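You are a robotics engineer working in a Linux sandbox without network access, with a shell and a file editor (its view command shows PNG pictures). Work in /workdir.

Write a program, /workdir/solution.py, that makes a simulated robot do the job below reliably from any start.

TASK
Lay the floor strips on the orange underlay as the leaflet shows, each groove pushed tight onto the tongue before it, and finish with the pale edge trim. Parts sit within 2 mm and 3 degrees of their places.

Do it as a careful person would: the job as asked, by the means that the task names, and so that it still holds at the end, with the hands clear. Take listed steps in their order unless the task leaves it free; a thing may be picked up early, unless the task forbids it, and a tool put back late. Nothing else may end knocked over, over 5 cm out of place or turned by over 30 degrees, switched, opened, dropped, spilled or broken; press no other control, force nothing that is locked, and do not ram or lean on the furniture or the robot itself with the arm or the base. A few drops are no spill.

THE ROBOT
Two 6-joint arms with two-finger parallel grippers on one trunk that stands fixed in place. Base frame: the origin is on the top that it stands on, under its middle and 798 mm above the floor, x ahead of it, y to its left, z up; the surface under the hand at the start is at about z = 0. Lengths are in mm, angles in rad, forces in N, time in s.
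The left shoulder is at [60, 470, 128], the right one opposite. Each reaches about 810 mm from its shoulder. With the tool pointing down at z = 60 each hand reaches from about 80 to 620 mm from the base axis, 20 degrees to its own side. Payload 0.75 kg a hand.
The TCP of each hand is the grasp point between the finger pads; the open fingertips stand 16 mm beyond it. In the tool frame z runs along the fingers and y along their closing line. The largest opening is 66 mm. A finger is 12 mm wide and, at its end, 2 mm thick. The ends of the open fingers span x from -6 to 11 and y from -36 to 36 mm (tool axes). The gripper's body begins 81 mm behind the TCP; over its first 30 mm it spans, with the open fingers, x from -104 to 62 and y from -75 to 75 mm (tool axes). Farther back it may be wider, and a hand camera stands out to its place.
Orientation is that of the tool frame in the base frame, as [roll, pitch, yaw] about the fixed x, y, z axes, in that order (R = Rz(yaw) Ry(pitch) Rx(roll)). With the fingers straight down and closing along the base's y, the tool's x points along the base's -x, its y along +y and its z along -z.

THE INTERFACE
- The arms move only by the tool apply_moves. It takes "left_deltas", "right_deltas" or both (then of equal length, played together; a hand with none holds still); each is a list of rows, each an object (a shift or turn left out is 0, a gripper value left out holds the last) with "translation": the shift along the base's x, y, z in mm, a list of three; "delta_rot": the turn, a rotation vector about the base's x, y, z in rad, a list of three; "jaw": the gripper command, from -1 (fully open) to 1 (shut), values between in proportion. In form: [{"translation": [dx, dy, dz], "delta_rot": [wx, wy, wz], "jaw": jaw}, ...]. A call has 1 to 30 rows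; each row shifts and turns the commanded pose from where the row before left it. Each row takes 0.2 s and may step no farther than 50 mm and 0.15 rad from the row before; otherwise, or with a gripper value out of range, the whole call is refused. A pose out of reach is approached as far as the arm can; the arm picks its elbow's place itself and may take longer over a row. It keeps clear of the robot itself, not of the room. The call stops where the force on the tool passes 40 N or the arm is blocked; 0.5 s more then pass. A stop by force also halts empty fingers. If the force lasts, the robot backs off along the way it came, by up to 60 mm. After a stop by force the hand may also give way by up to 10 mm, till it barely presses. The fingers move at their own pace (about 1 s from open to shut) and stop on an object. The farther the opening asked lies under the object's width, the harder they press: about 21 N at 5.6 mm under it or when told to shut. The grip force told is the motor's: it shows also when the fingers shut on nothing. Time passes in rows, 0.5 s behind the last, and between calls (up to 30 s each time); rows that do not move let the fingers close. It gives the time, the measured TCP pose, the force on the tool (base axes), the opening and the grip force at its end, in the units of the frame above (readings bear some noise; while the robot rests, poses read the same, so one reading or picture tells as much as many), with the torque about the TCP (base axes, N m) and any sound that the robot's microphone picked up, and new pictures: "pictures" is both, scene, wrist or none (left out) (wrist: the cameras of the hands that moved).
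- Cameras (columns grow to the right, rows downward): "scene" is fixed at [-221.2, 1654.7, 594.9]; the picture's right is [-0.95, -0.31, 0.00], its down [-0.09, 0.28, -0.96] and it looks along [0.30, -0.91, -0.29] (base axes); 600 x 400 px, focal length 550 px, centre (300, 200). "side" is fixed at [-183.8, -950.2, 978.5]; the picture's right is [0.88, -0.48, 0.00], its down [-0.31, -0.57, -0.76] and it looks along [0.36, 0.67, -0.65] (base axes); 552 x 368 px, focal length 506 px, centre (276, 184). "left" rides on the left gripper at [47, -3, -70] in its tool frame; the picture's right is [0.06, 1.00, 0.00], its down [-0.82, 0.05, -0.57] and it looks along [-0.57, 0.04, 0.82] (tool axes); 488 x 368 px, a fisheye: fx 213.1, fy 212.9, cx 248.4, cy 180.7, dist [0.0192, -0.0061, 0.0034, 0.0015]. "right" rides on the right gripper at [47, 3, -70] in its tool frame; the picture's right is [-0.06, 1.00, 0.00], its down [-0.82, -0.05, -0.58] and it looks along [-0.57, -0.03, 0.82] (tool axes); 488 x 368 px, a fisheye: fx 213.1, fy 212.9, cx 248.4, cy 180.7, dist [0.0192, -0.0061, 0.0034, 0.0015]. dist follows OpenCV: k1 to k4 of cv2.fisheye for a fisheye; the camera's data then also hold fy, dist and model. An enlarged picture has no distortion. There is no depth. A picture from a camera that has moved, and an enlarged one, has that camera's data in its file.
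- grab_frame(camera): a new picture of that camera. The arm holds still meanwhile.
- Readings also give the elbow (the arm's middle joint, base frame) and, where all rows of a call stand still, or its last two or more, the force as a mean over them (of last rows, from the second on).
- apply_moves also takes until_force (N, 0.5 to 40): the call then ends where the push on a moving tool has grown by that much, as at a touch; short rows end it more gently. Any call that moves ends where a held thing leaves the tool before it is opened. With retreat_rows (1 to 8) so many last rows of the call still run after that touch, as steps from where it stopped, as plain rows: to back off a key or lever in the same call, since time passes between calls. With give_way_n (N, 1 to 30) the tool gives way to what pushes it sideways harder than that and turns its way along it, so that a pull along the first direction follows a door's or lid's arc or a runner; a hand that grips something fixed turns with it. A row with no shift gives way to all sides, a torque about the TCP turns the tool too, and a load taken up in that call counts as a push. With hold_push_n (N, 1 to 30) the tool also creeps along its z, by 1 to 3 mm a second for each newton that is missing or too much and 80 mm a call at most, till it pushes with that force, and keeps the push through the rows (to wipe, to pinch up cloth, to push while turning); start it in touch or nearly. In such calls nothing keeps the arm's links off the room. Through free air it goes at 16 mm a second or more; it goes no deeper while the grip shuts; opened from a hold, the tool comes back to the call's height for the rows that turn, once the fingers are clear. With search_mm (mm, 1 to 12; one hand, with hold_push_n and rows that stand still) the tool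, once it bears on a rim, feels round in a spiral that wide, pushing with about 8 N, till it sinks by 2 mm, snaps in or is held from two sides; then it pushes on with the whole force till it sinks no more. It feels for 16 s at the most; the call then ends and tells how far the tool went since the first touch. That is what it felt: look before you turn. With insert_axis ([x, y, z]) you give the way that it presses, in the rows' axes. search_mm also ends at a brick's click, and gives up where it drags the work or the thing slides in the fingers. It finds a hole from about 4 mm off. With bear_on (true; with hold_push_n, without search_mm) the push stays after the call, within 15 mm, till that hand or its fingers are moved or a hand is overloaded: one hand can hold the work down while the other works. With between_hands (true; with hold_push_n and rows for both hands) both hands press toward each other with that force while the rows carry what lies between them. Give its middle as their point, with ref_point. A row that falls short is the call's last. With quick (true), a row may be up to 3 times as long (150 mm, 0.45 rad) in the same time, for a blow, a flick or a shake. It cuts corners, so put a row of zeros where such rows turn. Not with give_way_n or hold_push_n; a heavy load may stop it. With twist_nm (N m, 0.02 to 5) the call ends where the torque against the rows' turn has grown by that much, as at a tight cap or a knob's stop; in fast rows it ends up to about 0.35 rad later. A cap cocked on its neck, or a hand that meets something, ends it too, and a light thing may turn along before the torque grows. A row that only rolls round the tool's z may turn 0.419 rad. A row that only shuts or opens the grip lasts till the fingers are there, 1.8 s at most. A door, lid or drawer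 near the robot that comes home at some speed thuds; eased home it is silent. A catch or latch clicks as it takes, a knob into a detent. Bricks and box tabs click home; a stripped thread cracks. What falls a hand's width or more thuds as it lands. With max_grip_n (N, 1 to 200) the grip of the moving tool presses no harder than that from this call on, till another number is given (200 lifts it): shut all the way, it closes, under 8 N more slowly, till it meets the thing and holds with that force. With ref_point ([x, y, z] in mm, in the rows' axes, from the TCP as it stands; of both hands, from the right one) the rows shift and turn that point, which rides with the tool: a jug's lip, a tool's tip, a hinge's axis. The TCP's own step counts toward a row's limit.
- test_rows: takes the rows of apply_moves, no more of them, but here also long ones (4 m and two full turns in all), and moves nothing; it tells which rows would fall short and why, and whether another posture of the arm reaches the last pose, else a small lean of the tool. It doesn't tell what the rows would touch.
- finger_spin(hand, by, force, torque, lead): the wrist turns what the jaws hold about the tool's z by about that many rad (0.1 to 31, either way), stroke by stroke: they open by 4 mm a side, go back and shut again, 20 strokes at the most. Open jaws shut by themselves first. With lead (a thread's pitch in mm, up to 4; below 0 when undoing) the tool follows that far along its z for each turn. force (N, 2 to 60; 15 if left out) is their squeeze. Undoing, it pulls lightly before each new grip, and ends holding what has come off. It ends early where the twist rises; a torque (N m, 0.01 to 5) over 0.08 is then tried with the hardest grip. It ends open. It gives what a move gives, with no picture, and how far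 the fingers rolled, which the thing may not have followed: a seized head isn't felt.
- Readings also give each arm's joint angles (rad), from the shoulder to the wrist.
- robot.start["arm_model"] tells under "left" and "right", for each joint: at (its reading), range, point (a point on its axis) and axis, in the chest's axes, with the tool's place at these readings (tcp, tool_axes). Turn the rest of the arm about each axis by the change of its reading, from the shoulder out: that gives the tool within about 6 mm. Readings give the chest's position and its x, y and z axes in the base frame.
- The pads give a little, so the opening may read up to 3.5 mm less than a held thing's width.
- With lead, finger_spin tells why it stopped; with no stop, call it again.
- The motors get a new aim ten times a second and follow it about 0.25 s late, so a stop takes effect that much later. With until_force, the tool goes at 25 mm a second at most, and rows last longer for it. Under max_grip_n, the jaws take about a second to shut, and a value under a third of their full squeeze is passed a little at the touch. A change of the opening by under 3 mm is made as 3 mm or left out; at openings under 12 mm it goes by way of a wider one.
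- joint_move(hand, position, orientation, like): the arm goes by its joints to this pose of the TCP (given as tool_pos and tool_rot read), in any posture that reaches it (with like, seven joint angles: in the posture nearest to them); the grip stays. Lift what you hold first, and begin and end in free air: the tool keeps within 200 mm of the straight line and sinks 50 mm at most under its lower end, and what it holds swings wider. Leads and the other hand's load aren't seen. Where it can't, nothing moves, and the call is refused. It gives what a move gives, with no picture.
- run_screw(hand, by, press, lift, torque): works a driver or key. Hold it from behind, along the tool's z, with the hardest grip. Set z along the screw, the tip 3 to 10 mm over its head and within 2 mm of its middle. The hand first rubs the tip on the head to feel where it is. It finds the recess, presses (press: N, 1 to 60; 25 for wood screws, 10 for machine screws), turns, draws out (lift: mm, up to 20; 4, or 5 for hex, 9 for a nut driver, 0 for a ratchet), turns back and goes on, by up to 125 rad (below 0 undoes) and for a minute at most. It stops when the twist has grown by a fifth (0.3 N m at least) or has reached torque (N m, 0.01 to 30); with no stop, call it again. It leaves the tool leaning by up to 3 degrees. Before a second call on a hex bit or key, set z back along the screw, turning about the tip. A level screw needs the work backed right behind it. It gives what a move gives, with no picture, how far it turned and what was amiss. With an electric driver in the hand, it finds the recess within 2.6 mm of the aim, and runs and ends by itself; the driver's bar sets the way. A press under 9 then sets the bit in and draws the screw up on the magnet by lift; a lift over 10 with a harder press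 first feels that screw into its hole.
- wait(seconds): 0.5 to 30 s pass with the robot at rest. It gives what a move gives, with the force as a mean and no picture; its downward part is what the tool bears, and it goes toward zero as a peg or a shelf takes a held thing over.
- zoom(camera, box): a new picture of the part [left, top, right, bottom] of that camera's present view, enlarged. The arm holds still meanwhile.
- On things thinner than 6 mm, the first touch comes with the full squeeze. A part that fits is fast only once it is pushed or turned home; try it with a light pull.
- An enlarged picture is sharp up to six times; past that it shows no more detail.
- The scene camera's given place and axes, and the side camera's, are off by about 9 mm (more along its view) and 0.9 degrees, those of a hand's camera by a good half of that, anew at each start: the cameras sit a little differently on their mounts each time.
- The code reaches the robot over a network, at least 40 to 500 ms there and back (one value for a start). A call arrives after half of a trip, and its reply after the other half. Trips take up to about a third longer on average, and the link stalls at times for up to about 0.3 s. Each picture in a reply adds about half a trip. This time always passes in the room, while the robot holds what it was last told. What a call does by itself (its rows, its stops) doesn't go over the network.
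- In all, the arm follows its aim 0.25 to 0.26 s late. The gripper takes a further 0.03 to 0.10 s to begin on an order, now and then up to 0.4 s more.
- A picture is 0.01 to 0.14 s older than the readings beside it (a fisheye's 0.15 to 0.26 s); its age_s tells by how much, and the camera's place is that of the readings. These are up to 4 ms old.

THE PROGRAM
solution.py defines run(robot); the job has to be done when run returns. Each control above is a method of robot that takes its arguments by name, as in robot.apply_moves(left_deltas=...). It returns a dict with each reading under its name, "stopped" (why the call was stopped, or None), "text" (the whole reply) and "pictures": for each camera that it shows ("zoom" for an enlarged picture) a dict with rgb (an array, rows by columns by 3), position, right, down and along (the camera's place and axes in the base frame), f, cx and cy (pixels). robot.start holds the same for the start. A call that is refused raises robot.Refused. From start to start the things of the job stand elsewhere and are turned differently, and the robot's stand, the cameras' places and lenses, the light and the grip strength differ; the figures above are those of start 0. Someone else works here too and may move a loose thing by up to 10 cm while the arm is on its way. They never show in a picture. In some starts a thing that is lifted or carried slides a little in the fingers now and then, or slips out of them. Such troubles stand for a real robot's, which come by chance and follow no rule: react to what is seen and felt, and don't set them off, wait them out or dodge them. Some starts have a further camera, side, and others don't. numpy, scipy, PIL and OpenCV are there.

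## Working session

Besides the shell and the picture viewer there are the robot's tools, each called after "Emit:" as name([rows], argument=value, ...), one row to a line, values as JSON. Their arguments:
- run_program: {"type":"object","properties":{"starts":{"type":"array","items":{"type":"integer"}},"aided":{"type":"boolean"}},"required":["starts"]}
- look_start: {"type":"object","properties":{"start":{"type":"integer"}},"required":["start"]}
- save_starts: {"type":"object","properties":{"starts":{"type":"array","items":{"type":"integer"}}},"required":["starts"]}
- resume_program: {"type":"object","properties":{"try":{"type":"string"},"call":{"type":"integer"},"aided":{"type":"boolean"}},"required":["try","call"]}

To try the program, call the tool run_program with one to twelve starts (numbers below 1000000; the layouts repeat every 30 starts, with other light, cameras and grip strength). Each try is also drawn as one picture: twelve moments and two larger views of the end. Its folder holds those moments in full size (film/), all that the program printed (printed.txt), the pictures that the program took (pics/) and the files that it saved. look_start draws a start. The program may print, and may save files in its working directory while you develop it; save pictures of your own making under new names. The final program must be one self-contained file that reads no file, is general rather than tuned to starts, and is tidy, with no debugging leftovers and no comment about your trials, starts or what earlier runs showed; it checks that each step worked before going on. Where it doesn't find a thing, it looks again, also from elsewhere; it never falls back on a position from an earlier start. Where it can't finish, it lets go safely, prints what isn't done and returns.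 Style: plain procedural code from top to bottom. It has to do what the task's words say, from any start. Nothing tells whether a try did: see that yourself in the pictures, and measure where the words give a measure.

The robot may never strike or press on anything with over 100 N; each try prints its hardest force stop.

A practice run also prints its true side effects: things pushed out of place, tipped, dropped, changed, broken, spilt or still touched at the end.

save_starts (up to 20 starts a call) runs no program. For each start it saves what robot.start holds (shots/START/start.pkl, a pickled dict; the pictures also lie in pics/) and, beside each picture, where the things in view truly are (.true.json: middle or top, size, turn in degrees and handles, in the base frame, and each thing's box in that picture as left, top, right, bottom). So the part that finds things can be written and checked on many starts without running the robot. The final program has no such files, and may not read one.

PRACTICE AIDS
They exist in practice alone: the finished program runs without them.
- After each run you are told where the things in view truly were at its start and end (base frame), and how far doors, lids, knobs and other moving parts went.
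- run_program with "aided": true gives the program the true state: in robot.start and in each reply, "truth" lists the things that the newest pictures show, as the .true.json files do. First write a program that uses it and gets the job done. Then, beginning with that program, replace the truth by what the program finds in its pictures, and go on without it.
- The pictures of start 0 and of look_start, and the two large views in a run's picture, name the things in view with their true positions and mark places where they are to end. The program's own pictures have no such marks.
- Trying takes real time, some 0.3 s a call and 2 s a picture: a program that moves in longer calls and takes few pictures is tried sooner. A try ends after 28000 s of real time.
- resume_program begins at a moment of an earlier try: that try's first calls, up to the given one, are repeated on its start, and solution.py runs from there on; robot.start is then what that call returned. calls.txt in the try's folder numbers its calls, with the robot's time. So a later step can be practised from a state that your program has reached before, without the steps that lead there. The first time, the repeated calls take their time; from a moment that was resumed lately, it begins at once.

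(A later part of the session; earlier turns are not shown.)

```bash
cd /workdir; d=$(ls -d runs/* | tail -1); cat $d/out.txt | grep -v -E "^(left_|right_|chest)" | cut -c1-230; ls $d/pics/*.png | xargs -n1 basename | tr '\n' ' '
```

```text
 t4.7 r [ 288.6 -245.    72.4] err [-1.4 -2.   2.4] [-0.2  0.3 -0.1] F [0.9, 0.7, 1.7] op 66.0 0.1
 t5.6 r [ 263.8 -250.9   71.4] err [-1.2 -0.9  1.4] [ 0.  -0.2 -0.1] F [3.3, 3.3, -0.2] op 66.0 0.0
 t6.8 r [ 263.6 -251.1   44. ] err [-1.4 -1.1 -1. ] [ 0.1 -0.1 -0. ] F [-0.2, 2.0, 2.7] op 66.0 0.1
 t7.7 r [ 265.  -249.9   43.7] err [ 0.   0.1 -1.3] [-0.1 -0.  -0.1] F [-4.1, -3.2, -0.3] op 66.0 0.0
raw [0, 0, -30] t9.4 [ 267.  -248.    38.8] read-cmd [0. 0. 0.] e [0. 0. 0. 0. 0. 0.] [0.1, -0.3, 1.7] [0.32, -0.11, -0.03] stopped in row 4 (right hand): the force on the tool changed by as much as was asked; the commanded pose n
t: 9.4
right joints allow a turn about the tool's z of: [2.094, -3.84]
stopped in row 4 (right hand): the force on the tool changed by as much as was asked; the commanded pose now lies on the row's line, as far along as the tool got
raw [0, 0, -1.5] t10.4 [ 266.7 -248.2   38.8] read-cmd [-0.3 -0.2  1.5] e [ 0. -3. -3.  0.  8.  1.] [1.9, 1.4, 3.7] [0.01, 0.13, -0.08] 
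raw [0, 0, -1.5] t11.3 [ 266.7 -248.2   38.8] read-cmd [-0.3 -0.2  3. ] e [-1. -7. -4.  2. 12. -2.] [1.4, 0.2, 4.2] [0.06, 0.1, 0.0] 
raw [0, 0, -1.5] t12.4 [ 267.  -248.    38.7] read-cmd [0.  0.  4.4] e [ -1. -11.  -5.   2.  14.  -5.] [-0.9, -1.5, 4.9] [0.16, 0.02, 0.0] 
raw [0, 0, -1.5] t13.3 [ 267.  -247.9   38.6] read-cmd [0.  0.1 5.8] e [  0. -13.  -8.  -0.  21.  -3.] [-2.1, -2.1, 6.0] [0.11, 0.03, 0.06] 
raw [0, 0, -1.5] t14.3 [ 267.2 -247.7   38.5] read-cmd [0.2 0.3 7.2] e [  0. -17.  -9.  -0.  23.  -5.] [-1.9, -1.8, 10.7] [0.12, 0.13, 0.07] 
raw [0, 0, -1.5] t15.2 [ 267.7 -247.2   38.5] read-cmd [0.7 0.8 8.7] e [ -0. -21. -11.   1.  25.  -9.] [-2.9, -2.4, 13.6] [0.22, 0.2, 0.11] 
raw [0, 0, 2] t16.2 [ 268.  -247.1   38.4] read-cmd [1.  0.9 6.6] e [ -1. -16.  -7.   1.  15.  -8.] [-3.3, -2.6, 12.3] [0.48, -0.07, 0.09] 
raw [0, 0, 2] t17.2 [ 267.9 -247.2   38.6] read-cmd [0.9 0.8 4.8] e [ -1. -11.  -7.   1.  12.  -5.] [-1.8, -0.9, 4.7] [0.33, -0.15, -0.01] 
raw [0, 0, 2] t18.1 [ 266.9 -248.3   38.9] read-cmd [-0.1 -0.3  3.1] e [-1. -6. -6.  1. 15. -3.] [-1.2, -0.9, 3.0] [0.26, -0.11, -0.02] 
raw [0, 0, 2] t19.1 [ 266.4 -248.8   38.9] read-cmd [-0.6 -0.8  1.1] e [-1. -0. -5.  2. 14. -4.] [-1.2, -1.2, 1.2] [0.26, -0.13, -0.05] 
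raw [0, 0, 2] t20.0 [ 265.3 -250.1   39.2] read-cmd [-1.7 -2.1 -0.7] e [-1.  3. -2.  2. 15. -3.] [-3.0, -1.5, -2.1] [0.14, -0.13, -0.03] 
raw [0, 0, 2] t21.0 [ 264.9 -250.6   39.4] read-cmd [-2.1 -2.6 -2.5] e [-2.  9. -1.  2. 15. -5.] [-0.8, -1.2, -2.8] [0.16, -0.09, -0.04] 
shut t22.7 r [ 265.  -250.3   39.6] err [-0.  -0.3 -5.4] [-0.7  0.7  0.1] F [0.1, 0.5, -1.1] op 0.0 26.0
 t24.4 r [ 267.  -249.7  103.8] err [2.  0.3 3.8] [-0.   0.2  0.2] F [0.0, 1.3, -3.8] op 0.0 25.8
 t28.3 r [393.4 -91.  100.1] err [-1.6 -1.   0.1] [-0.2  0.1  0.3] F [-5.1, -5.7, -0.9] op 0.0 25.3
 t29.5 r [395.5 -90.5  66.6] err [ 0.5 -0.5  1.6] [-0.2  0.2  0.4] F [0.5, 0.2, 2.3] op 0.0 26.3
 t30.4 r [395.8 -90.   65.2] err [ 0.8 -0.   0.2] [-0.   0.1  0.3] F [6.3, 6.1, -0.5] op 0.0 25.6
 t32.7 l [389.3  69.2  84. ] err [ 4.3 -0.8 -1. ] [ 0.6 -0.3  0.4] F [-6.8, 11.2, 4.3] op 66.0 0.0
raw [0, 0, -30] t35.5 [397.6 -88.2  52.8] read-cmd [ 1.2 -1.9 -3.1] e [ -5.  16. -17.   1.  23.  -5.] [2.6, 1.5, 0.5] [-0.14, 0.03, -0.01] 
raw [0, 0, -1.5] t36.4 [396.6 -88.7  50.6] read-cmd [ 0.2 -2.4 -3.8] e [ -4.  13. -11.   1.  20.  -3.] [2.9, 1.8, 0.9] [-0.14, 0.08, 0.02] 
raw [0, 0, -1.5] t37.4 [396.9 -88.3  50.4] read-cmd [ 0.5 -2.  -2.5] e [ -3.  12. -13.  -0.  21.  -4.] [2.0, 1.6, 1.0] [-0.14, 0.09, 0.0] 
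raw [0, 0, -1.5] t38.3 [397.2 -87.8  49.9] read-cmd [ 0.8 -1.5 -1.4] e [ -3.  12. -16.   0.  22.  -5.] [0.5, 0.9, 1.5] [-0.15, 0.11, 0.02] 
side t39.6 r [394.6 -94.2  51.6] err [-0.4 -1.2  0.2] [0.1 0.  0.2] F [-0.2, 0.8, -2.2] op 0.0 25.7
side t40.6 r [395.5 -95.   52.2] err [0.5 1.  0.8] [0.1 0.  0.2] F [5.1, 5.3, -0.9] op 0.0 25.7
side t41.6 r [396.6 -97.9  53.2] err [1.6 1.1 1.8] [0.1 0.  0.2] F [5.7, 7.7, -1.0] op 0.0 26.0
side t42.5 r [ 396.5 -100.2   53.5] err [1.5 1.8 2.1] [0.2 0.  0.2] F [5.3, 7.2, -1.3] op 0.0 25.8
side t43.5 r [ 395.7 -103.4   53.4] err [0.7 1.6 1.9] [0.2 0.  0.2] F [4.3, 6.3, -0.7] op 0.0 25.9
side t44.4 r [ 396.2 -107.2   52.4] err [1.2 0.8 0.9] [0.2 0.  0.2] F [5.3, 7.2, -1.1] op 0.0 26.1
side t45.4 r [ 396.  -109.6   52.9] err [1.  1.4 1.4] [0.2 0.  0.2] F [6.2, 7.1, 0.0] op 0.0 25.7
 t46.7 r [ 394.3 -100.2   54.1] err [-0.7  0.8  2.6] [-0.   0.1  0.2] F [-5.1, -6.2, -0.3] op 0.0 26.0
open t48.5 r [394.1 -98.5  53.8] err [-0.9  2.5  2.3] [-0.3  0.2  0. ] F [-5.1, -5.4, -0.4] op 59.7 0.1
 t50.0 r [ 391.8 -104.5   65.2] err [ -3.2  -3.5 -14.8] [-1.9  1.4  0.5] F [-1.1, 0.2, -14.0] op 59.7 0.1
 t51.8 r [ 358.1 -110.1   69.9] err [  6.1  -9.1 -10.1] [-1.5  0.5 -2.7] F [12.1, 3.1, -9.6] op 0.0 25.3
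 t52.9 r [349.6 -99.   57. ] err [-2.4  2.   2. ] [ 0.2 -0.2  0.4] F [0.6, 0.4, 2.4] op 0.0 25.3
 t53.9 r [ 353.3 -101.6   48. ] err [ 1.3 -0.6 -1. ] [-0.1  0.1  0.3] F [0.3, -0.2, 2.3] op 0.0 24.6
push t55.0 r [ 362.1 -100.3   49.2] err [2.1 0.7 0.2] [ 0.2 -0.   0.4] F [-4.4, -5.2, -0.5] op 0.0 25.3
push t55.9 r [ 368.7 -100.4   50.2] err [2.7 0.6 1.2] [ 0.2 -0.   0.3] F [-4.8, -5.8, -0.8] op 0.0 25.6
push t56.9 r [ 375.3 -100.    50.6] err [3.3 1.  1.6] [ 0.2 -0.   0.4] F [-4.6, -6.0, -0.4] op 0.0 24.9
push t57.8 r [ 381.2 -100.3   49.8] err [3.2 0.7 0.8] [0.2 0.  0.4] F [-4.8, -5.2, 0.6] op 0.0 25.6
push t59.1 r [ 387.5 -100.2   50.1] err [3.5 0.8 1.1] [0.1 0.1 0.2] F [-5.6, -5.2, -0.4] op 0.0 24.9
push t60.1 r [388.9 -99.9  50.4] err [2.9 1.1 1.4] [0.1 0.1 0.2] F [-4.9, -4.8, -0.6] op 0.0 25.1
push t61.0 r [390.7 -99.4  50.7] err [2.7 1.6 1.7] [0.2 0.1 0.2] F [-5.8, -5.3, -0.8] op 0.0 24.8
push t62.0 r [392.5 -99.5  49.9] err [2.5 1.5 0.9] [0.2 0.1 0.2] F [-5.0, -5.5, -0.1] op 0.0 24.6
push t63.0 r [394.2 -99.2  50.1] err [2.2 1.8 1.1] [0.2 0.1 0.2] F [-5.3, -5.5, -0.2] op 0.0 25.2
push t64.3 r [396.8 -99.1  50.4] err [2.8 1.9 1.4] [0.3 0.1 0.4] F [-5.7, -5.9, -0.3] op 0.0 25.1
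push t65.3 r [398.4 -98.6  50.4] err [2.4 2.4 1.4] [0.1 0.1 0.3] F [-5.3, -5.9, -0.6] op 0.0 25.4
push t66.2 r [399.9 -98.4  50.2] err [1.9 2.6 1.2] [0.1 0.1 0.3] F [-5.1, -5.3, -0.8] op 0.0 25.5
push t67.2 r [401.5 -97.9  50.4] err [1.5 3.1 1.4] [0.1 0.1 0.3] F [-5.3, -6.0, -0.2] op 0.0 25.2
push t68.5 r [404.  -99.4  50.6] err [2.  1.6 1.6] [0.1 0.2 0.3] F [-5.8, -5.8, -0.1] op 0.0 25.2
push t69.5 r [405.5 -98.7  50.4] err [1.5 2.3 1.4] [0.3 0.2 0.3] F [-5.2, -5.4, -0.5] op 0.0 25.2
push t70.4 r [408.3 -98.8  50.8] err [2.3 2.2 1.8] [0.3 0.2 0.3] F [-5.7, -5.4, -1.1] op 0.0 25.2
push t71.6 r [410.7 -98.9  50.2] err [2.7 2.1 1.2] [0.1 0.2 0.2] F [-3.2, -2.4, 1.0] op 0.0 25.4
push t72.5 r [412.6 -98.5  50.1] err [2.6 2.5 1.1] [ 0.3 -0.1  0.2] F [-6.0, -4.9, -0.9] op 0.0 25.1
 t74.1 r [373.  -98.4  57.4] err [3.  2.6 7.4] [ 0.6 -0.7  0.4] F [6.2, 5.9, -2.3] op 0.0 25.0
 t75.8 r [ 393.4 -100.2   74.1] err [ -6.6   0.8 -15.9] [-2.2  1.5  3.2] F [-14.1, -10.4, -13.5] op 66.0 0.0
000_left.png 000_right.png 000_scene.png 000_side.png 007_right.png 025_right.png 026_right.png 030_right.png 032_left.png 033_zoom.png 039_zoom.png 049_right.png 052_right.png 057_right.png 063_zoom.png 070_zoom.png 076_zoom.png 083_zoom.png 085_right.png 086_zoom.png 
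```

```bash
cd /workdir && ls && ls dev runs && cat dev/lib0.py && cat dev/e5.py
```

```text
dev
pics
runs
shots
solution.py
start0
v1.png
v2.png
dev:
an1.py
an2.py
an3.py
an4.py
an5.py
an6.py
ba.pkl
ba.py
e1.py
e2.py
e3.py
e4.py
e5.py
kin_test.py
lib0.py
sheet.py

runs:
002_start1
004_start0
005_start0
006_start2
007_start2
007_start3
007_start6
008_start2
008_start3
008_start6
008_start7
009_start2
010_start2
import numpy as np, cv2, pickle, json
from scipy.spatial.transform import Rotation as Rot

DOWN = np.array([[-1., 0, 0], [0, 1, 0], [0, 0, -1]])
def Rz(a): return Rot.from_euler('z', a).as_matrix()
def Ry(a): return Rot.from_euler('y', a).as_matrix()
def Rx(a): return Rot.from_euler('x', a).as_matrix()
S = {}
def init(robot):
    S['robot'] = robot; S['last'] = robot.start; S['cmd'] = {}
    for h in ('left', 'right'):
        S['cmd'][h] = list(pose(h))
    S['cam'] = {c: p for c, p in robot.start['pictures'].items()}
def pose(h, r=None):
    r = r or S['last']
    return np.array(r[h + '_tool_pos'], float), Rot.from_euler('xyz', r[h + '_tool_rot']).as_matrix()
def move(h, p=None, R=None, jaw=None, step=30, rstep=0.12, extra=0, **kw):
    p0, R0 = S['cmd'][h]
    p = p0 if p is None else np.array(p, float); R = R0 if R is None else R
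    w = Rot.from_matrix(R @ R0.T).as_rotvec(); d = p - p0
    n = int(max(1, np.ceil(np.linalg.norm(d) / step), np.ceil(np.linalg.norm(w) / rstep)))
    rows = [{'translation': (d / n).tolist(), 'delta_rot': (w / n).tolist()} for _ in range(n)]
    rows += [{} for _ in range(extra)]
    if jaw is not None: rows[0]['jaw'] = jaw
    while rows:
        r = S['robot'].apply_moves(**{h + '_deltas': rows[:30]}, **kw); rows = rows[30:]
        S['last'] = r
        if r['stopped']: print('STOP', r['stopped']); break
    S['cmd'][h] = [p, R]
    return r
def project(pic, P):
    P = np.atleast_2d(np.array(P, float)) - pic['position']
    x, y, z = P @ pic['right'], P @ pic['down'], P @ pic['along']
    if pic.get('model') == 'fisheye':
        r = np.hypot(x, y); th = np.arctan2(r, z); k = pic['dist']
        td = th * (1 + k[0] * th**2 + k[1] * th**4 + k[2] * th**6 + k[3] * th**8)
        s = td / np.maximum(r, 1e-9)
        return np.c_[pic['cx'] + pic['f'] * x * s, pic['cy'] + pic['fy'] * y * s]
    return np.c_[pic['cx'] + pic['f'] * x / z, pic['cy'] + pic['f'] * y / z]
def frame(cam):
    r = S['robot'].grab_frame(camera=cam); S['cam'][cam] = r['pictures'][cam]; S['truth'] = r.get('truth')
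    return S['cam'][cam]
def zoom_at(cam, P, half):
    u, v = project(S['cam'][cam], P)[0]
    H, W = S['cam'][cam]['rgb'].shape[:2]
    box = [max(0, u - half), max(0, v - half), min(W, u + half), min(H, v + half)]
    r = S['robot'].zoom(camera=cam, box=[int(round(b)) for b in box])
    return r['pictures']['zoom']
def aim_cam(h, campos, target, yaw=0.0):
    """tool pose that puts the hand camera at campos with its axis turned toward target (pitch only)"""
    d = np.array(target, float) - campos
    yaw = np.arctan2(d[1], d[0]) if np.hypot(d[0], d[1]) > 1 else yaw
    ang = np.arctan2(np.hypot(d[0], d[1]), -d[2])
    R = Rz(yaw) @ Ry(-(ang - 0.607)) @ DOWN
    return np.array(campos) - R @ np.array([47, -3 if h == 'left' else 3, -70]), R
SH = {'left': np.array([60., 470, 128]), 'right': np.array([60., -470, 128])}
L1, L2, L3, BETA = np.hypot(59.5, 300), 300.0, 199.75, np.arctan2(59.5, 300)
def ik(h, p, R):
    W = p - L3 * R[:, 2] - SH[h]
    d = np.linalg.norm(W)
    c = (d * d - L1 * L1 - L2 * L2) / (2 * L1 * L2)
    if c > 1: return None
    e = np.arccos(c)
    q1 = np.arctan2(W[1], W[0])
    up = np.arctan2(np.hypot(W[0], W[1]), W[2]) - np.arctan2(L2 * np.sin(e), L1 + L2 * np.cos(e))
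    q2, q3 = up - BETA, e + BETA
    M = (Rz(q1) @ Ry(q2 + q3)).T @ R
    q5 = np.arccos(np.clip(M[2, 2], -1, 1)); q4 = np.arctan2(M[1, 2], M[0, 2]); q6 = np.arctan2(M[2, 1], -M[2, 0])
    return np.array([q1, q2, q3, q4, q5, q6])
def reach(h, p, R): return np.linalg.norm(p - L3 * R[:, 2] - SH[h])
LOG = []
def log(r, **kw):
    LOG.append(dict(r, cmd={k: [np.array(a) for a in v] for k, v in S['cmd'].items()}, **kw))
def dump():
    pickle.dump(LOG, open('log.pkl', 'wb'))
def brief(h, r=None):
    r = r or S['last']; p, R = pose(h, r); pc, Rc = S['cmd'][h]
    extra = [l for l in r['text'].split('\n') if not l.startswith(('left_', 'right_', 'chest', 't:')) and 'joints allow' not in l and 'stops so far' not in l]
    print('t%.1f' % r['t'], h[0], p.round(1), 'err', (p - pc).round(1), np.degrees(Rot.from_matrix(R @ Rc.T).as_rotvec()).round(1), 'F', r[h + '_wrist_force'], 'op', r[h + '_opening'], r[h + '_finger_force'], *extra)
def fk(h, q):
    R2 = Rz(q[0]) @ Ry(q[1]); R3 = R2 @ Ry(q[2]); R = R3 @ Rz(q[3]) @ Ry(q[4]) @ Rz(q[5])
    return SH[h] + R2 @ [59.5, 0, 300] + R3[:, 2] * 300 + L3 * R[:, 2], R
def rows_to(h, poses):
    rows = []; p0, R0 = S['cmd'][h]
    for p, R in poses:
        rows.append({'translation': (p - p0).tolist(), 'delta_rot': Rot.from_matrix(R @ R0.T).as_rotvec().tolist()}); p0, R0 = p, R
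    S['cmd'][h] = [p0, R0]
    return rows
OFF = {'left': np.radians([-1.48, .06, .45, 2.21, -2.15, 1.49]), 'right': np.radians([-.19, .55, -.36, -.37, 1.16, -.9])}
BIAS = {h: np.zeros((2, 6)) for h in SH}
def band(q):
    R2 = Ry(q[1]); R3 = R2 @ Ry(q[2]); R4 = R3 @ Rz(q[3]); z = (R4 @ Ry(q[4]))[:, 2]
    lever = ((R2 @ [59.5, 0, 300])[0] * 1.8 + R3[0, 2] * 300 + z[0] * 60) / 600
    m = np.cross(z, [0, 0, -1])
    return np.array([0, 3 + 19 * lever, 3, 9 * m @ R3[:, 2], 3 + 6 * m @ R4[:, 1], 0]) / 1000, np.array([3.5, 10 + 10.5 * abs(lever), 10, 3, 5, 4.5]) / 1000
def joints(h): return ik(h, *pose(h))
def true_pose(h): return fk(h, joints(h) + OFF[h])
def drive(h, p=None, R=None, jaw=None, step=25, rstep=.11, extra=0, learn=True, start=None, **kw):
    start = S['goal'][h] if start is True else start
    p0, R0 = start or true_pose(h); q0 = joints(h) if start is None else ik(h, *start) - OFF[h]
    p = S['goal'][h][0] if p is None else np.array(p, float); R = S['goal'][h][1] if R is None else R
    S.setdefault('goal', {})[h] = p, R
    w = Rot.from_matrix(R @ R0.T).as_rotvec()
    n = int(max(1, np.ceil(np.linalg.norm(p - p0) / step), np.ceil(np.linalg.norm(w) / rstep)))
    poses = []; last = S['cmd'][h]
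    for k in range(1, n + 1):
        q = ik(h, p0 + (p - p0) * k / n, Rot.from_rotvec(w * k / n).as_matrix() @ R0) - OFF[h]
        c, wd = band(q); d = np.clip((q - q0) / .002, -1, 1); q0 = q
        b = BIAS[h][0] * (1 - d) / 2 + BIAS[h][1] * (1 + d) / 2
        pc, Rc = fk(h, q - c - b + wd * d)
        ww = Rot.from_matrix(Rc @ last[1].T).as_rotvec(); m = int(max(np.linalg.norm(pc - last[0]) / 49, np.linalg.norm(ww) / .148)) + 1
        poses += [(last[0] + (pc - last[0]) * j / m, Rot.from_rotvec(ww * j / m).as_matrix() @ last[1]) for j in range(1, m + 1)]
        last = pc, Rc
    rows = rows_to(h, poses) + [{} for _ in range(extra)]
    if jaw is not None: rows[0]['jaw'] = jaw
    while rows:
        r = S['robot'].apply_moves(**{h + '_deltas': rows[:30]}, **kw); rows = rows[30:]; S['last'] = r
        if r['stopped'] or 'out of reach' in r['text']:
            S['cmd'][h] = list(pose(h)); learn = False; break
    if learn:
        e = joints(h) - q
        for j in range(6):
            if abs(d[j]) == 1: BIAS[h][int(d[j] > 0), j] += .35 * e[j]
    log(r, hand=h, goal=(p, R))
    return r
def jaws(h, jaw, **kw):
    r = S['robot'].apply_moves(**{h + '_deltas': [{'jaw': jaw}]}, **kw); S['last'] = r; log(r, hand=h); return r
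def jmove(h, p, R):
    r = S['robot'].joint_move(hand=h, position=[float(x) for x in p], orientation=Rot.from_matrix(R).as_euler('xyz').tolist()); S['last'] = r
    S['cmd'][h] = [np.array(p, float), R]; S.setdefault('goal', {})[h] = np.array(p, float), R
    return r
OUT = open('out.txt', 'w')
def say(*a): print(*a, file=OUT, flush=True)
def tb(h, tag=''):
    r = S['last']; p, R = true_pose(h); pg, Rg = S['goal'][h]
    extra = [l for l in r['text'].split('\n') if not l.startswith(('left_', 'right_', 'chest', 't:')) and 'joints allow' not in l and 'stops so far' not in l]
    say(tag, 't%.1f' % r['t'], h[0], p.round(1), 'err', (p - pg).round(1), np.degrees(Rot.from_matrix(R @ Rg.T).as_rotvec()).round(1), 'F', r[h + '_wrist_force'], 'op', r[h + '_opening'], r[h + '_finger_force'], *extra)
def raw(h, d, n=1, **kw):
    p, R = S['cmd'][h]
    r = S['robot'].apply_moves(**{h + '_deltas': rows_to(h, [(p + np.array(d) * (k + 1) / n, R) for k in range(n)])}, **kw); S['last'] = r
    if r['stopped']: S['cmd'][h] = list(pose(h))
    log(r, hand=h)
    p = pose(h)[0]
    say('raw', d, 't%.1f' % r['t'], true_pose(h)[0].round(1), 'read-cmd', (p - S['cmd'][h][0]).round(1), 'e', ((joints(h) - ik(h, *S['cmd'][h])) * 1000).round(0), r[h + '_wrist_force'], r[h + '_wrist_torque'], r['stopped'] or '')
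    return r
def run(robot):
    init(robot); h = 'right'
    r = jmove('left', [300, 200, 150], Rz(-1.2) @ DOWN)
    r = jmove(h, [290, -243, 130], DOWN)
    R = Rz(np.radians(-1)) @ DOWN
    drive(h, [290, -243, 70], R); tb(h)
    drive(h, [265, -250, 70]); tb(h)
    drive(h, [265, -250, 45]); tb(h)
    drive(h, pictures='wrist'); tb(h)
    r = raw(h, [0, 0, -30], 6, until_force=10); say(r['text'])
    for k in range(6): raw(h, [0, 0, -1.5])
    for k in range(6): raw(h, [0, 0, 2])
    jaws(h, 1); tb(h, 'shut')
    frame(h)
    drive(h, [265, -250, 100], pictures='wrist'); tb(h)
    R = Rz(np.pi / 2) @ DOWN
    drive(h, [395, -90, 100], R); tb(h)
    drive(h, [395, -90, 65], R); tb(h)
    drive(h, pictures='wrist'); tb(h)
    drive('left', [385, 70, 85], Rz(-1.57) @ Ry(-.2) @ DOWN); tb('left')
    frame('left'); zoom_at('left', [395, -50, 45], 50)
    r = raw(h, [0, 0, -30], 6, until_force=8)
    for k in range(3): raw(h, [0, 0, -1.5])
    zoom_at('left', [395, -50, 45], 50)
    p = true_pose(h)[0]; S['goal'][h] = p, R; z = p[2] + 1.5
    drive(h, [395, -93, z], learn=False, start=True); tb(h, 'side')
    for y in range(-96, -112, -3):
        drive(h, [395, y, z], learn=False, start=True); tb(h, 'side')
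    frame(h)
    drive(h, [395, -101, z], learn=False, start=True); tb(h)
    jaws(h, -0.8); tb(h, 'open')
    frame(h)
    drive(h, [395, -101, 80]); tb(h)
    drive(h, [352, -101, 80], jaw=1, extra=3); tb(h)
    drive(h, [352, -101, 55]); tb(h)
    drive(h, [352, -101, 49], pictures='wrist'); tb(h)
    for x in list(range(360, 385, 6)) + list(range(386, 412, 2)):
        r = drive(h, [x, -101, 49], learn=False, start=True); tb(h, 'push')
        if x in (378, 392, 400, 410): zoom_at('left', [430, -40, 45], 30)
        if r['stopped']: break
    drive(h, [370, -101, 50], learn=False); tb(h)
    drive(h, [400, -101, 90], jaw=-1, extra=3, pictures='wrist'); tb(h)
    zoom_at('left', [440, -35, 45], 20)
    dump()
```

```bash
cd /workdir && cat dev/ba.py && cat dev/an3.py && cat shots/0/pics/*scene*.true.json | head -150
```

```text
import sys; sys.path.insert(0,'dev')
from lib0 import *
from scipy import ndimage as ndi
np.set_printoptions(precision=2,suppress=True,linewidth=200)
L=pickle.load(open('runs/006_start2/log.pkl','rb'))[1:]
B=np.array([[0,1,0],[-1,0,0],[0,0,1.]]); B0=np.array([351,-30,0.])   # bay -> base
def proj(K,R,t,P):
    Q=(P-t)@R
    r=np.hypot(Q[:,0],Q[:,1]);th=np.arctan2(r,Q[:,2]);k=K['dist']
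    s=th*(1+k[0]*th**2+k[1]*th**4+k[2]*th**6+k[3]*th**8)/np.maximum(r,1e-9)
    return np.c_[K['cx']+K['f']*Q[:,0]*s,K['cy']+K['fy']*Q[:,1]*s]
G=dict(zu=33,pitch=56,sw=4.6,a0=-126,a1=-27,b0=-11,b1=84,c0=-126,c1=-80,d0=-63,d1=39,front=-132.5,wi=141,zr=45,vw=118,zs=48,vs=95,us=140,vt=89,zt=43,rf=-132.5)
def edges(g):
    E=[]  # p0,p1,kind,n,  outward direction (for polarity), face normal that must look at the camera
    zu=g['zu']
    for i in range(-2,3):
        u=i*g['pitch']
        for v0,v1 in ([(g['a0'],g['a1']),(g['b0'],g['b1'])] if i%2==0 else [(g['c0'],g['c1']),(g['d0'],g['d1'])]):
            for s in (-1,1):
                E.append(([u+s*g['sw'],v0+6,zu],[u+s*g['sw'],v1-6,zu],'o',8,[-s,0,0]))
            E.append(([u-.5,v0,zu],[u+.5,v0,zu],'o',2,[0,1,0]))
            E.append(([u-.5,v1,zu],[u+.5,v1,zu],'o',2,[0,-1,0]))
    E.append(([-135,g['front'],zu],[135,g['front'],zu],'o',25,[0,-1,0]))
    for s in (-1,1):
        E.append(([s*g['wi'],-128,zu],[s*g['wi'],80,zu],'oin',16,[s,0,0]))
        E.append(([s*g['wi'],-128,g['zr']],[s*g['wi'],80,g['zr']],'oout',16,[s,0,0]))
        E.append(([s*156,-128,g['zr']],[s*156,80,g['zr']],'p',16,[s,0,0]))
        E.append(([s*145,g['rf'],g['zr']],[s*152,g['rf'],g['zr']],'p',3,[0,-1,0]))
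        E.append(([s*156,121,62],[s*156,130,62],'p',3,[s,0,0]))
        E.append(([s*g['us'],g['vs']+3,g['zs']],[s*g['us'],g['vw']-3,g['zs']],'g',4,[s,0,0]))
    E.append(([-150,132.5,62],[150,132.5,62],'p',25,[0,1,0]))
    E.append(([-150,g['vw'],62],[150,g['vw'],62],'p',25,[0,-1,0]))
    E.append(([-135,g['vs'],g['zs']],[135,g['vs'],g['zs']],'p',25,[0,-1,0]))
    E.append(([-135,g['vw'],g['zs']],[135,g['vw'],g['zs']],'p',25,[0,-1,0]))
    P=[];T=[];Kd=[];O=[];I=[]
    for j,(a,b,k,n,o) in enumerate(E):
        a=np.array(a,float);b=np.array(b,float)
        for f in np.linspace(0,1,n): P.append(a+(b-a)*f);T.append((b-a)/np.linalg.norm(b-a));Kd.append(k);O.append(o);I.append(j)
    return np.array(P),np.array(T),np.array(Kd),np.array(O,float),np.array(I)
views=[]
for r in L:
    p=r['pictures'][r['hand']];R=np.c_[p['right'],p['down'],p['along']];U,_,V=np.linalg.svd(R);R=U@V
    im=p['rgb'].astype(np.float32)
    org=cv2.GaussianBlur((im[...,0]-im[...,1]*1.3)/(im.sum(2)+30)*600,(0,0),.7)
    lum=cv2.GaussianBlur(im.mean(2),(0,0),.7)
    m=np.zeros(lum.shape,np.uint8)
    cv2.fillPoly(m,[np.array([[195,135],[150,368],[0,368],[0,195],[100,180]]),np.array([[305,130],[345,368],[488,368],[488,195],[400,180]])],1)
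    yy,xx=np.mgrid[:368,:488];m|=(np.hypot(xx-248,yy-181)>228)
    views.append(dict(K=p,R=B.T@R,t=B.T@(p['position']-B0),org=org,lum=lum,mask=m,r=r))
def measure(v,g,rng,kinds=None):
    P,T,Kd,O,I=edges(g)
    uv=proj(v['K'],v['R'],v['t'],P);d=proj(v['K'],v['R'],v['t'],P+T*.5)-uv;o=proj(v['K'],v['R'],v['t'],P+O*.5)-uv
    n=np.c_[-d[:,1],d[:,0]];n/=np.linalg.norm(n,axis=1)[:,None];sc=(n*o).sum(1);n*=np.sign(sc)[:,None]
    ok=(uv[:,0]>5)&(uv[:,0]<482)&(uv[:,1]>5)&(uv[:,1]<362)
    ok[ok]&=v['mask'][uv[ok,1].astype(int),uv[ok,0].astype(int)]==0
    inside=(P[:,0]-v['t'][0])*O[:,0]>0
    ok&=~((Kd=='oin')&~inside)&~((Kd=='oout')&inside)&(np.abs(sc)*2>0.35)
    if kinds: ok&=np.isin(Kd,kinds)
    s=np.arange(-rng-1,rng+1.01,.5)
    X=uv[:,None]+n[:,None]*s[None,:,None]-0.5
    def prof(im): return ndi.map_coordinates(im,[X[...,1],X[...,0]],order=1)
    go=-np.gradient(prof(v['org']),axis=1)*2;gl=-np.gradient(prof(v['lum']),axis=1)*2
    gr=np.where(np.isin(Kd,['o','oin','oout'])[:,None],go,np.where((Kd=='p')[:,None],gl,np.abs(gl)))
    j=np.argmax((gr*np.exp(-(s/rng)**2/2))[:,2:-2],axis=1)+2;a=np.arange(len(P))
    ok&=(gr[a,j]>4)&(gr[a,j]>=gr[a,j-1])&(gr[a,j]>=gr[a,j+1])
    den=gr[a,j-2]-2*gr[a,j]+gr[a,j+2];off=s[j]+np.clip(0.5*(gr[a,j-2]-gr[a,j+2])/np.where(den<0,den,-1e9),-1,1)
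    return np.flatnonzero(ok),(uv+n*off[:,None])[ok],n[ok]
def res(v,P,m,x=np.zeros(6)):
    R=Rot.from_rotvec(x[:3]).as_matrix()@v['R']
    return ((proj(v['K'],R,v['t']+x[3:],P[m[0]])-m[1])*m[2]).sum(1)
def jac(v,P,m):
    r=res(v,P,m);h=np.r_[[1e-4]*3,[1e-2]*3]
    return r,np.c_[tuple((res(v,P,m,np.eye(6)[k]*h[k])-r)/h[k] for k in range(6))]
def app(v,x): v['R']=Rot.from_rotvec(x[:3]).as_matrix()@v['R'];v['t']=v['t']+x[3:]
def fit(v,g,rngs,kinds=None):
    P=edges(g)[0]
    for rng in rngs:
        m=measure(v,g,rng,kinds)
        for _ in range(4):
            r,J=jac(v,P,m);w=1/(1+(r/(rng*.25))**2)
            app(v,-np.linalg.solve(J.T@(J*w[:,None])+np.diag([1e3]*3+[.01]*3),J.T@(w*r)))
    return np.sum(np.abs(res(v,P,m))<1),len(m[0])
if __name__=='__main__':
    import copy
    for v in views:
        best=None
        for dx in (0,-12,12):
          for dy in (0,-12,12):
            w=dict(v);w['t']=v['t']+[dx,dy,-8]
            n=fit(w,G,[14,10,7,5,3],['o','oin','oout'])
            if best is None or n[0]>best[0][0]: best=n,w
        v.update(best[1]);v['n']=best[0]
    print([v['n'] for v in views])
    keys=list(G)
    for it in range(12):
        P=edges(G)[0];Ps=[edges({**G,k:G[k]+.01})[0] for k in keys]
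        H=np.eye(len(keys))*.05;b=np.zeros(len(keys));st=[];rng=[6,5,4,4,3,3][min(it,5)]
        for v in views:
            if v['n'][0]<60: continue
            m=measure(v,G,rng);r,J=jac(v,P,m);Jg=np.c_[tuple((res(v,Q,m)-r)/.01 for Q in Ps)]
            w=1/(1+(r/(rng*.2))**2);A=np.linalg.inv(J.T@(J*w[:,None])+np.diag([1e2]*3+[.001]*3));C=J.T@(Jg*w[:,None]);a=J.T@(w*r)
            H+=Jg.T@(Jg*w[:,None])-C.T@A@C;b+=Jg.T@(w*r)-C.T@A@a;st.append((v,A,C,a));v['med']=np.median(np.abs(r));v['n']=(np.sum(np.abs(r)<1),len(r))
        dg=-np.linalg.solve(H,b)
        for k,d in zip(keys,dg): G[k]+=d
        for v,A,C,a in st: app(v,-A@(a+C@dg))
    print({k:round(float(x),2) for k,x in G.items()});print(np.sqrt(np.diag(np.linalg.inv(H)))*.4)
    print([(v['n'],round(v.get('med',9),2)) for v in views])
    pickle.dump((G,[{k:v[k] for k in ('R','t','n')} for v in views]),open('dev/ba.pkl','wb'))
    ims=[]
    for v in (views[12],views[20],views[24],views[40]):
        im=cv2.resize(v['K']['rgb'],None,fx=2,fy=2,interpolation=cv2.INTER_CUBIC)
        for q in proj(v['K'],v['R'],v['t'],edges(G)[0]): cv2.circle(im,(int(q[0]*2),int(q[1]*2)),1,(0,255,255),-1)
        ims.append(im[:560])
    cv2.imwrite('v1.png',np.vstack([np.hstack(ims[:2]),np.hstack(ims[2:])])[:,:,::-1])
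import sys; sys.path.insert(0,'dev')
from ba import *
from scipy.optimize import least_squares
G,V=pickle.load(open('dev/ba.pkl','rb'))
CAMT={'left':np.array([47,-3,-70.]),'right':np.array([47,3,-70.])}
def fk(h,q):
    R1=Rz(q[0]);R2=R1@Ry(q[1]);E=SH[h]+R2@[59.5,0,300];R3=R2@Ry(q[2]);W=E+R3@[0,0,300];R5=R3@Rz(q[3])@Ry(q[4]);R=R5@Rz(q[5])
    return W+L3*R[:,2],R,E,W,[R1,R2,R3,R3@Rz(q[3]),R5]
for h in ('right','left'):
    D=[]
    for v,w in zip(views,V):
        r=v['r']
        if r['hand']!=h or w['n'][0]<100: continue
        p,R=pose(h,r);q=ik(h,p,R);pic=v['K']
        Rc=B@v['R'];tc=B@v['t']+B0;Rt=B@w['R'];tt=B@w['t']+B0
        D.append((q,R.T@Rc,R.T@(tc-p),Rt,tt,ik(h,*r['cmd'][h]),np.array(r[h+'_wrist_force'])))
        print(h[0],q,'dt',tt-tc,'drot',np.degrees(Rot.from_matrix(Rt@Rc.T).as_rotvec()), 'camt',R.T@(tc-p))
    Rm=D[0][1];tm=np.mean([d[2] for d in D],0)
    print(Rot.from_matrix(Rm).as_rotvec().round(4),tm)
    def f(x,full=False,sag=True):
        out=[]
        for q,_,_,Rt,tt,qc,F in D:
            p,R,E,W,Rs=fk(h,q);ax=Rs[0][:,1];rad=Rs[0][:,0]
            t2=((E-SH[h])@rad*1.5+(W-SH[h])@rad*1.2+(p-SH[h])@rad*.4)/1000;t3=((W-E)@rad*1.0+(p-E)@rad*.4)/400;t5=(p-W)@rad/200
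            dq=x[:6].copy()
            if sag: dq+=[0,x[12]*t2,x[13]*t3,0,x[14]*t5,0]
            p,R=fk(h,q+dq)[:2]
            Rc=R@Rot.from_rotvec(x[6:9]).as_matrix()@Rm;tc=p+R@(tm+x[9:12])
            Rb=Rz(x[17])
            out.append(np.r_[Rb@(tt-B0)+B0+[x[15],x[16],0]-tc,Rot.from_matrix(Rb@Rt@Rc.T).as_rotvec()*200])
        if full: return np.array(out)
        return np.r_[np.ravel(out),x[:6]/.05,x[6:9]/.01,x[9:12]/4,x[12:15]/.05,x[15:17]/.5,x[17]/.005]
    for sag in (False,True):
        s=least_squares(f,np.zeros(18),kwargs=dict(sag=sag));print(np.degrees(s.x[:9]),s.x[9:12],np.degrees(s.x[12:15]),s.x[15:]);o=f(s.x,True,sag);print(o.std(0))
    for a,d in zip(o,D): print(a,(1000*(d[0]-d[5])).round(0),d[6])
{"time_s": 0.0, "things": [{"name": "sample bay", "centre": [318.0, 24.0, 36.0], "size": [312.0, 265.0, 53.0], "yaw": -82.0, "tilt": 0, "foot_top_z": [9.0, 62.0], "box": [248, 181, 336, 229]}, {"name": "long floor strip", "centre": [290.0, -193.0, 17.0], "size": [50.0, 140.0, 15.0], "yaw": -92.0, "tilt": 0, "foot_top_z": [9.0, 24.0], "box": [306, 186, 332, 190]}, {"name": "long floor strip", "centre": [290.0, -273.0, 17.0], "size": [50.0, 140.0, 15.0], "yaw": -89.0, "tilt": 0, "foot_top_z": [9.0, 24.0], "box": [312, 180, 332, 188]}, {"name": "short floor strip", "centre": [298.0, 507.0, 8.0], "size": [50.0, 70.0, 15.0], "yaw": 92.0, "tilt": 0, "foot_top_z": [0.0, 15.0], "box": [229, 264, 262, 280]}, {"name": "long floor strip", "centre": [290.0, -353.0, 17.0], "size": [50.0, 140.0, 15.0], "yaw": -89.0, "tilt": 0, "foot_top_z": [9.0, 24.0], "box": [318, 175, 355, 185]}, {"name": "short floor strip", "centre": [304.0, 321.0, 17.0], "size": [50.0, 70.0, 15.0], "yaw": 117.0, "tilt": 0, "foot_top_z": [9.0, 24.0], "box": [258, 236, 284, 248]}, {"name": "long floor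 strip", "centre": [460.0, -193.0, 17.0], "size": [50.0, 140.0, 15.0], "yaw": -89.0, "tilt": 0, "foot_top_z": [9.0, 24.0], "box": [262, 182, 301, 189]}, {"name": "long floor strip", "centre": [460.0, -273.0, 17.0], "size": [50.0, 140.0, 15.0], "yaw": -92.0, "tilt": 0, "foot_top_z": [9.0, 24.0], "box": [269, 176, 308, 186]}, {"name": "short floor strip", "centre": [463.0, 335.0, 17.0], "size": [50.0, 70.0, 15.0], "yaw": -3.0, "tilt": 0, "foot_top_z": [9.0, 24.0], "box": [203, 229, 230, 244]}, {"name": "long floor strip", "centre": [457.0, -396.0, 17.0], "size": [50.0, 140.0, 15.0], "yaw": 38.0, "tilt": 0, "foot_top_z": [9.0, 24.0], "box": [288, 167, 311, 180]}, {"name": "short floor strip", "centre": [418.0, 433.0, 17.0], "size": [50.0, 70.0, 15.0], "yaw": 87.0, "tilt": 0, "foot_top_z": [9.0, 24.0], "box": [199, 244, 231, 259]}, {"name": "pale edge trim", "centre": [365.0, 225.0, 17.0], "size": [28.0, 280.0, 15.0], "yaw": -90.0, "tilt": 0, "foot_top_z": [9.0, 24.0], "box": [219, 219, 309, 237]}, {"name": "grey work board", "centre": [495.0, 20.0, 5.0], "size": [860.0, 600.0, 9.0], "yaw": -90.0, "tilt": 0, "foot_top_z": [0.0, 9.0], "box": [93, 169, 363, 271]}, {"name": "leaflet", "centre": [684.0, 20.0, 142.0], "size": [420.0, 193.0, 265.0], "yaw": -90.0, "tilt": 0, "foot_top_z": [9.0, 274.0], "box": [142, 114, 249, 222]}]}
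```

View /workdir/start0/pics/000_side.png

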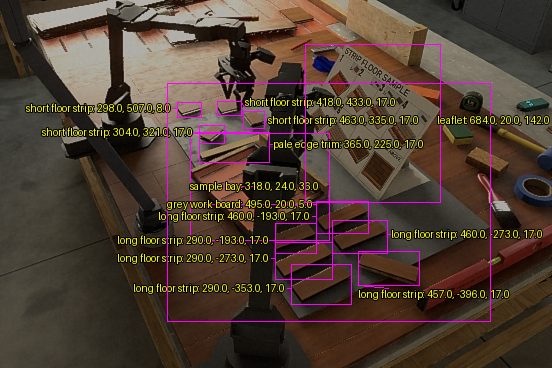

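View /workdir/start0/pics/000_right.png

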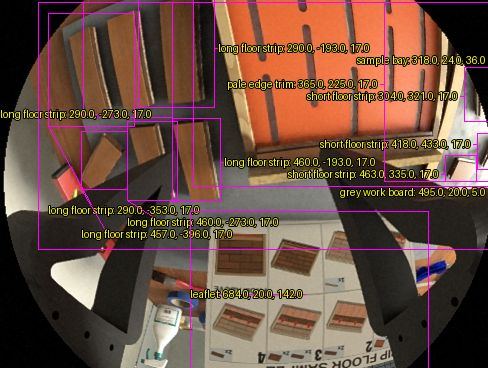

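```bash
cd /workdir && python3 -c "
import json,glob
for s in range(30):
    T={}
    for f in glob.glob(f'shots/{s}/pics/*.true.json'):
        for t in json.load(open(f))['things']:
            T[(t['name'],tuple(t['centre']))]=t
    b=[t for t in T.values() if t['name']=='sample bay'][0]
    tr=[t for t in T.values() if 'trim' in t['name']][0]
    print(s,'bay',b['centre'][:2],b['yaw'],'trim',tr['centre'],tr['yaw'],tr['tilt'],'side' if glob.glob(f'shots/{s}/pics/*side*') else '')
"
```

```text
0 bay [318.0, 24.0] -82.0 trim [365.0, 225.0, 17.0] -90.0 0 side
1 bay [396.0, -2.0] 179.0 trim [428.0, 188.0, 17.0] -90.0 0 side
2 bay [351.0, -30.0] -90.0 trim [365.0, 175.0, 17.0] -90.0 0 side
3 bay [351.0, -80.0] -90.0 trim [365.0, 125.0, 17.0] -90.0 0 side
4 bay [375.0, -10.0] -5.0 trim [365.0, 175.0, 17.0] -90.0 0 side
5 bay [312.0, 46.0] -83.0 trim [503.0, 280.0, 17.0] 5.0 0 side
6 bay [350.0, -30.0] -90.0 trim [365.0, 175.0, 17.0] -90.0 0 side
7 bay [350.0, -30.0] -90.0 trim [281.0, 226.0, 17.0] 83.0 0 side
8 bay [285.0, -24.0] -5.0 trim [365.0, 175.0, 17.0] -90.0 0 side
9 bay [293.0, -58.0] -179.0 trim [365.0, 175.0, 17.0] -90.0 0 side
10 bay [307.0, -58.0] -6.0 trim [365.0, 125.0, 17.0] -90.0 0 side
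11 bay [291.0, -37.0] 4.0 trim [365.0, 175.0, 17.0] -90.0 0 side
12 bay [351.0, 20.0] -90.0 trim [321.0, 217.0, 17.0] 88.0 0 side
13 bay [350.0, -30.0] -90.0 trim [432.0, 160.0, 17.0] -92.0 0 side
14 bay [350.0, -30.0] -90.0 trim [365.0, 175.0, 17.0] -90.0 0 side
15 bay [350.0, -130.0] -90.0 trim [325.0, 86.0, 17.0] -92.0 0 side
16 bay [350.0, -30.0] -90.0 trim [422.0, 218.0, 17.0] 88.0 0 side
17 bay [350.0, -30.0] -90.0 trim [365.0, 175.0, 17.0] -90.0 0 side
18 bay [350.0, -80.0] -90.0 trim [479.0, 352.0, 16.0] -176.0 4 side
19 bay [350.0, -80.0] -90.0 trim [365.0, 125.0, 17.0] -90.0 0 side
20 bay [350.0, -30.0] -90.0 trim [365.0, 175.0, 17.0] -90.0 0 side
21 bay [350.0, -30.0] -90.0 trim [402.0, 396.0, 17.0] 4.0 0 side
22 bay [350.0, -30.0] -90.0 trim [365.0, 175.0, 17.0] -90.0 0 side
23 bay [376.0, -21.0] -171.0 trim [365.0, 175.0, 17.0] -90.0 0 side
24 bay [350.0, -30.0] -90.0 trim [365.0, 175.0, 17.0] -90.0 0 side
25 bay [350.0, -30.0] -90.0 trim [365.0, 175.0, 17.0] -90.0 0 side
26 bay [350.0, -30.0] -90.0 trim [286.0, 170.0, 17.0] -85.0 0 side
27 bay [306.0, -29.0] 165.0 trim [365.0, 175.0, 17.0] -90.0 0 side
28 bay [351.0, -30.0] -90.0 trim [365.0, 175.0, 17.0] -90.0 0 side
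29 bay [350.0, -30.0] -90.0 trim [365.0, 175.0, 17.0] -90.0 0 side
```

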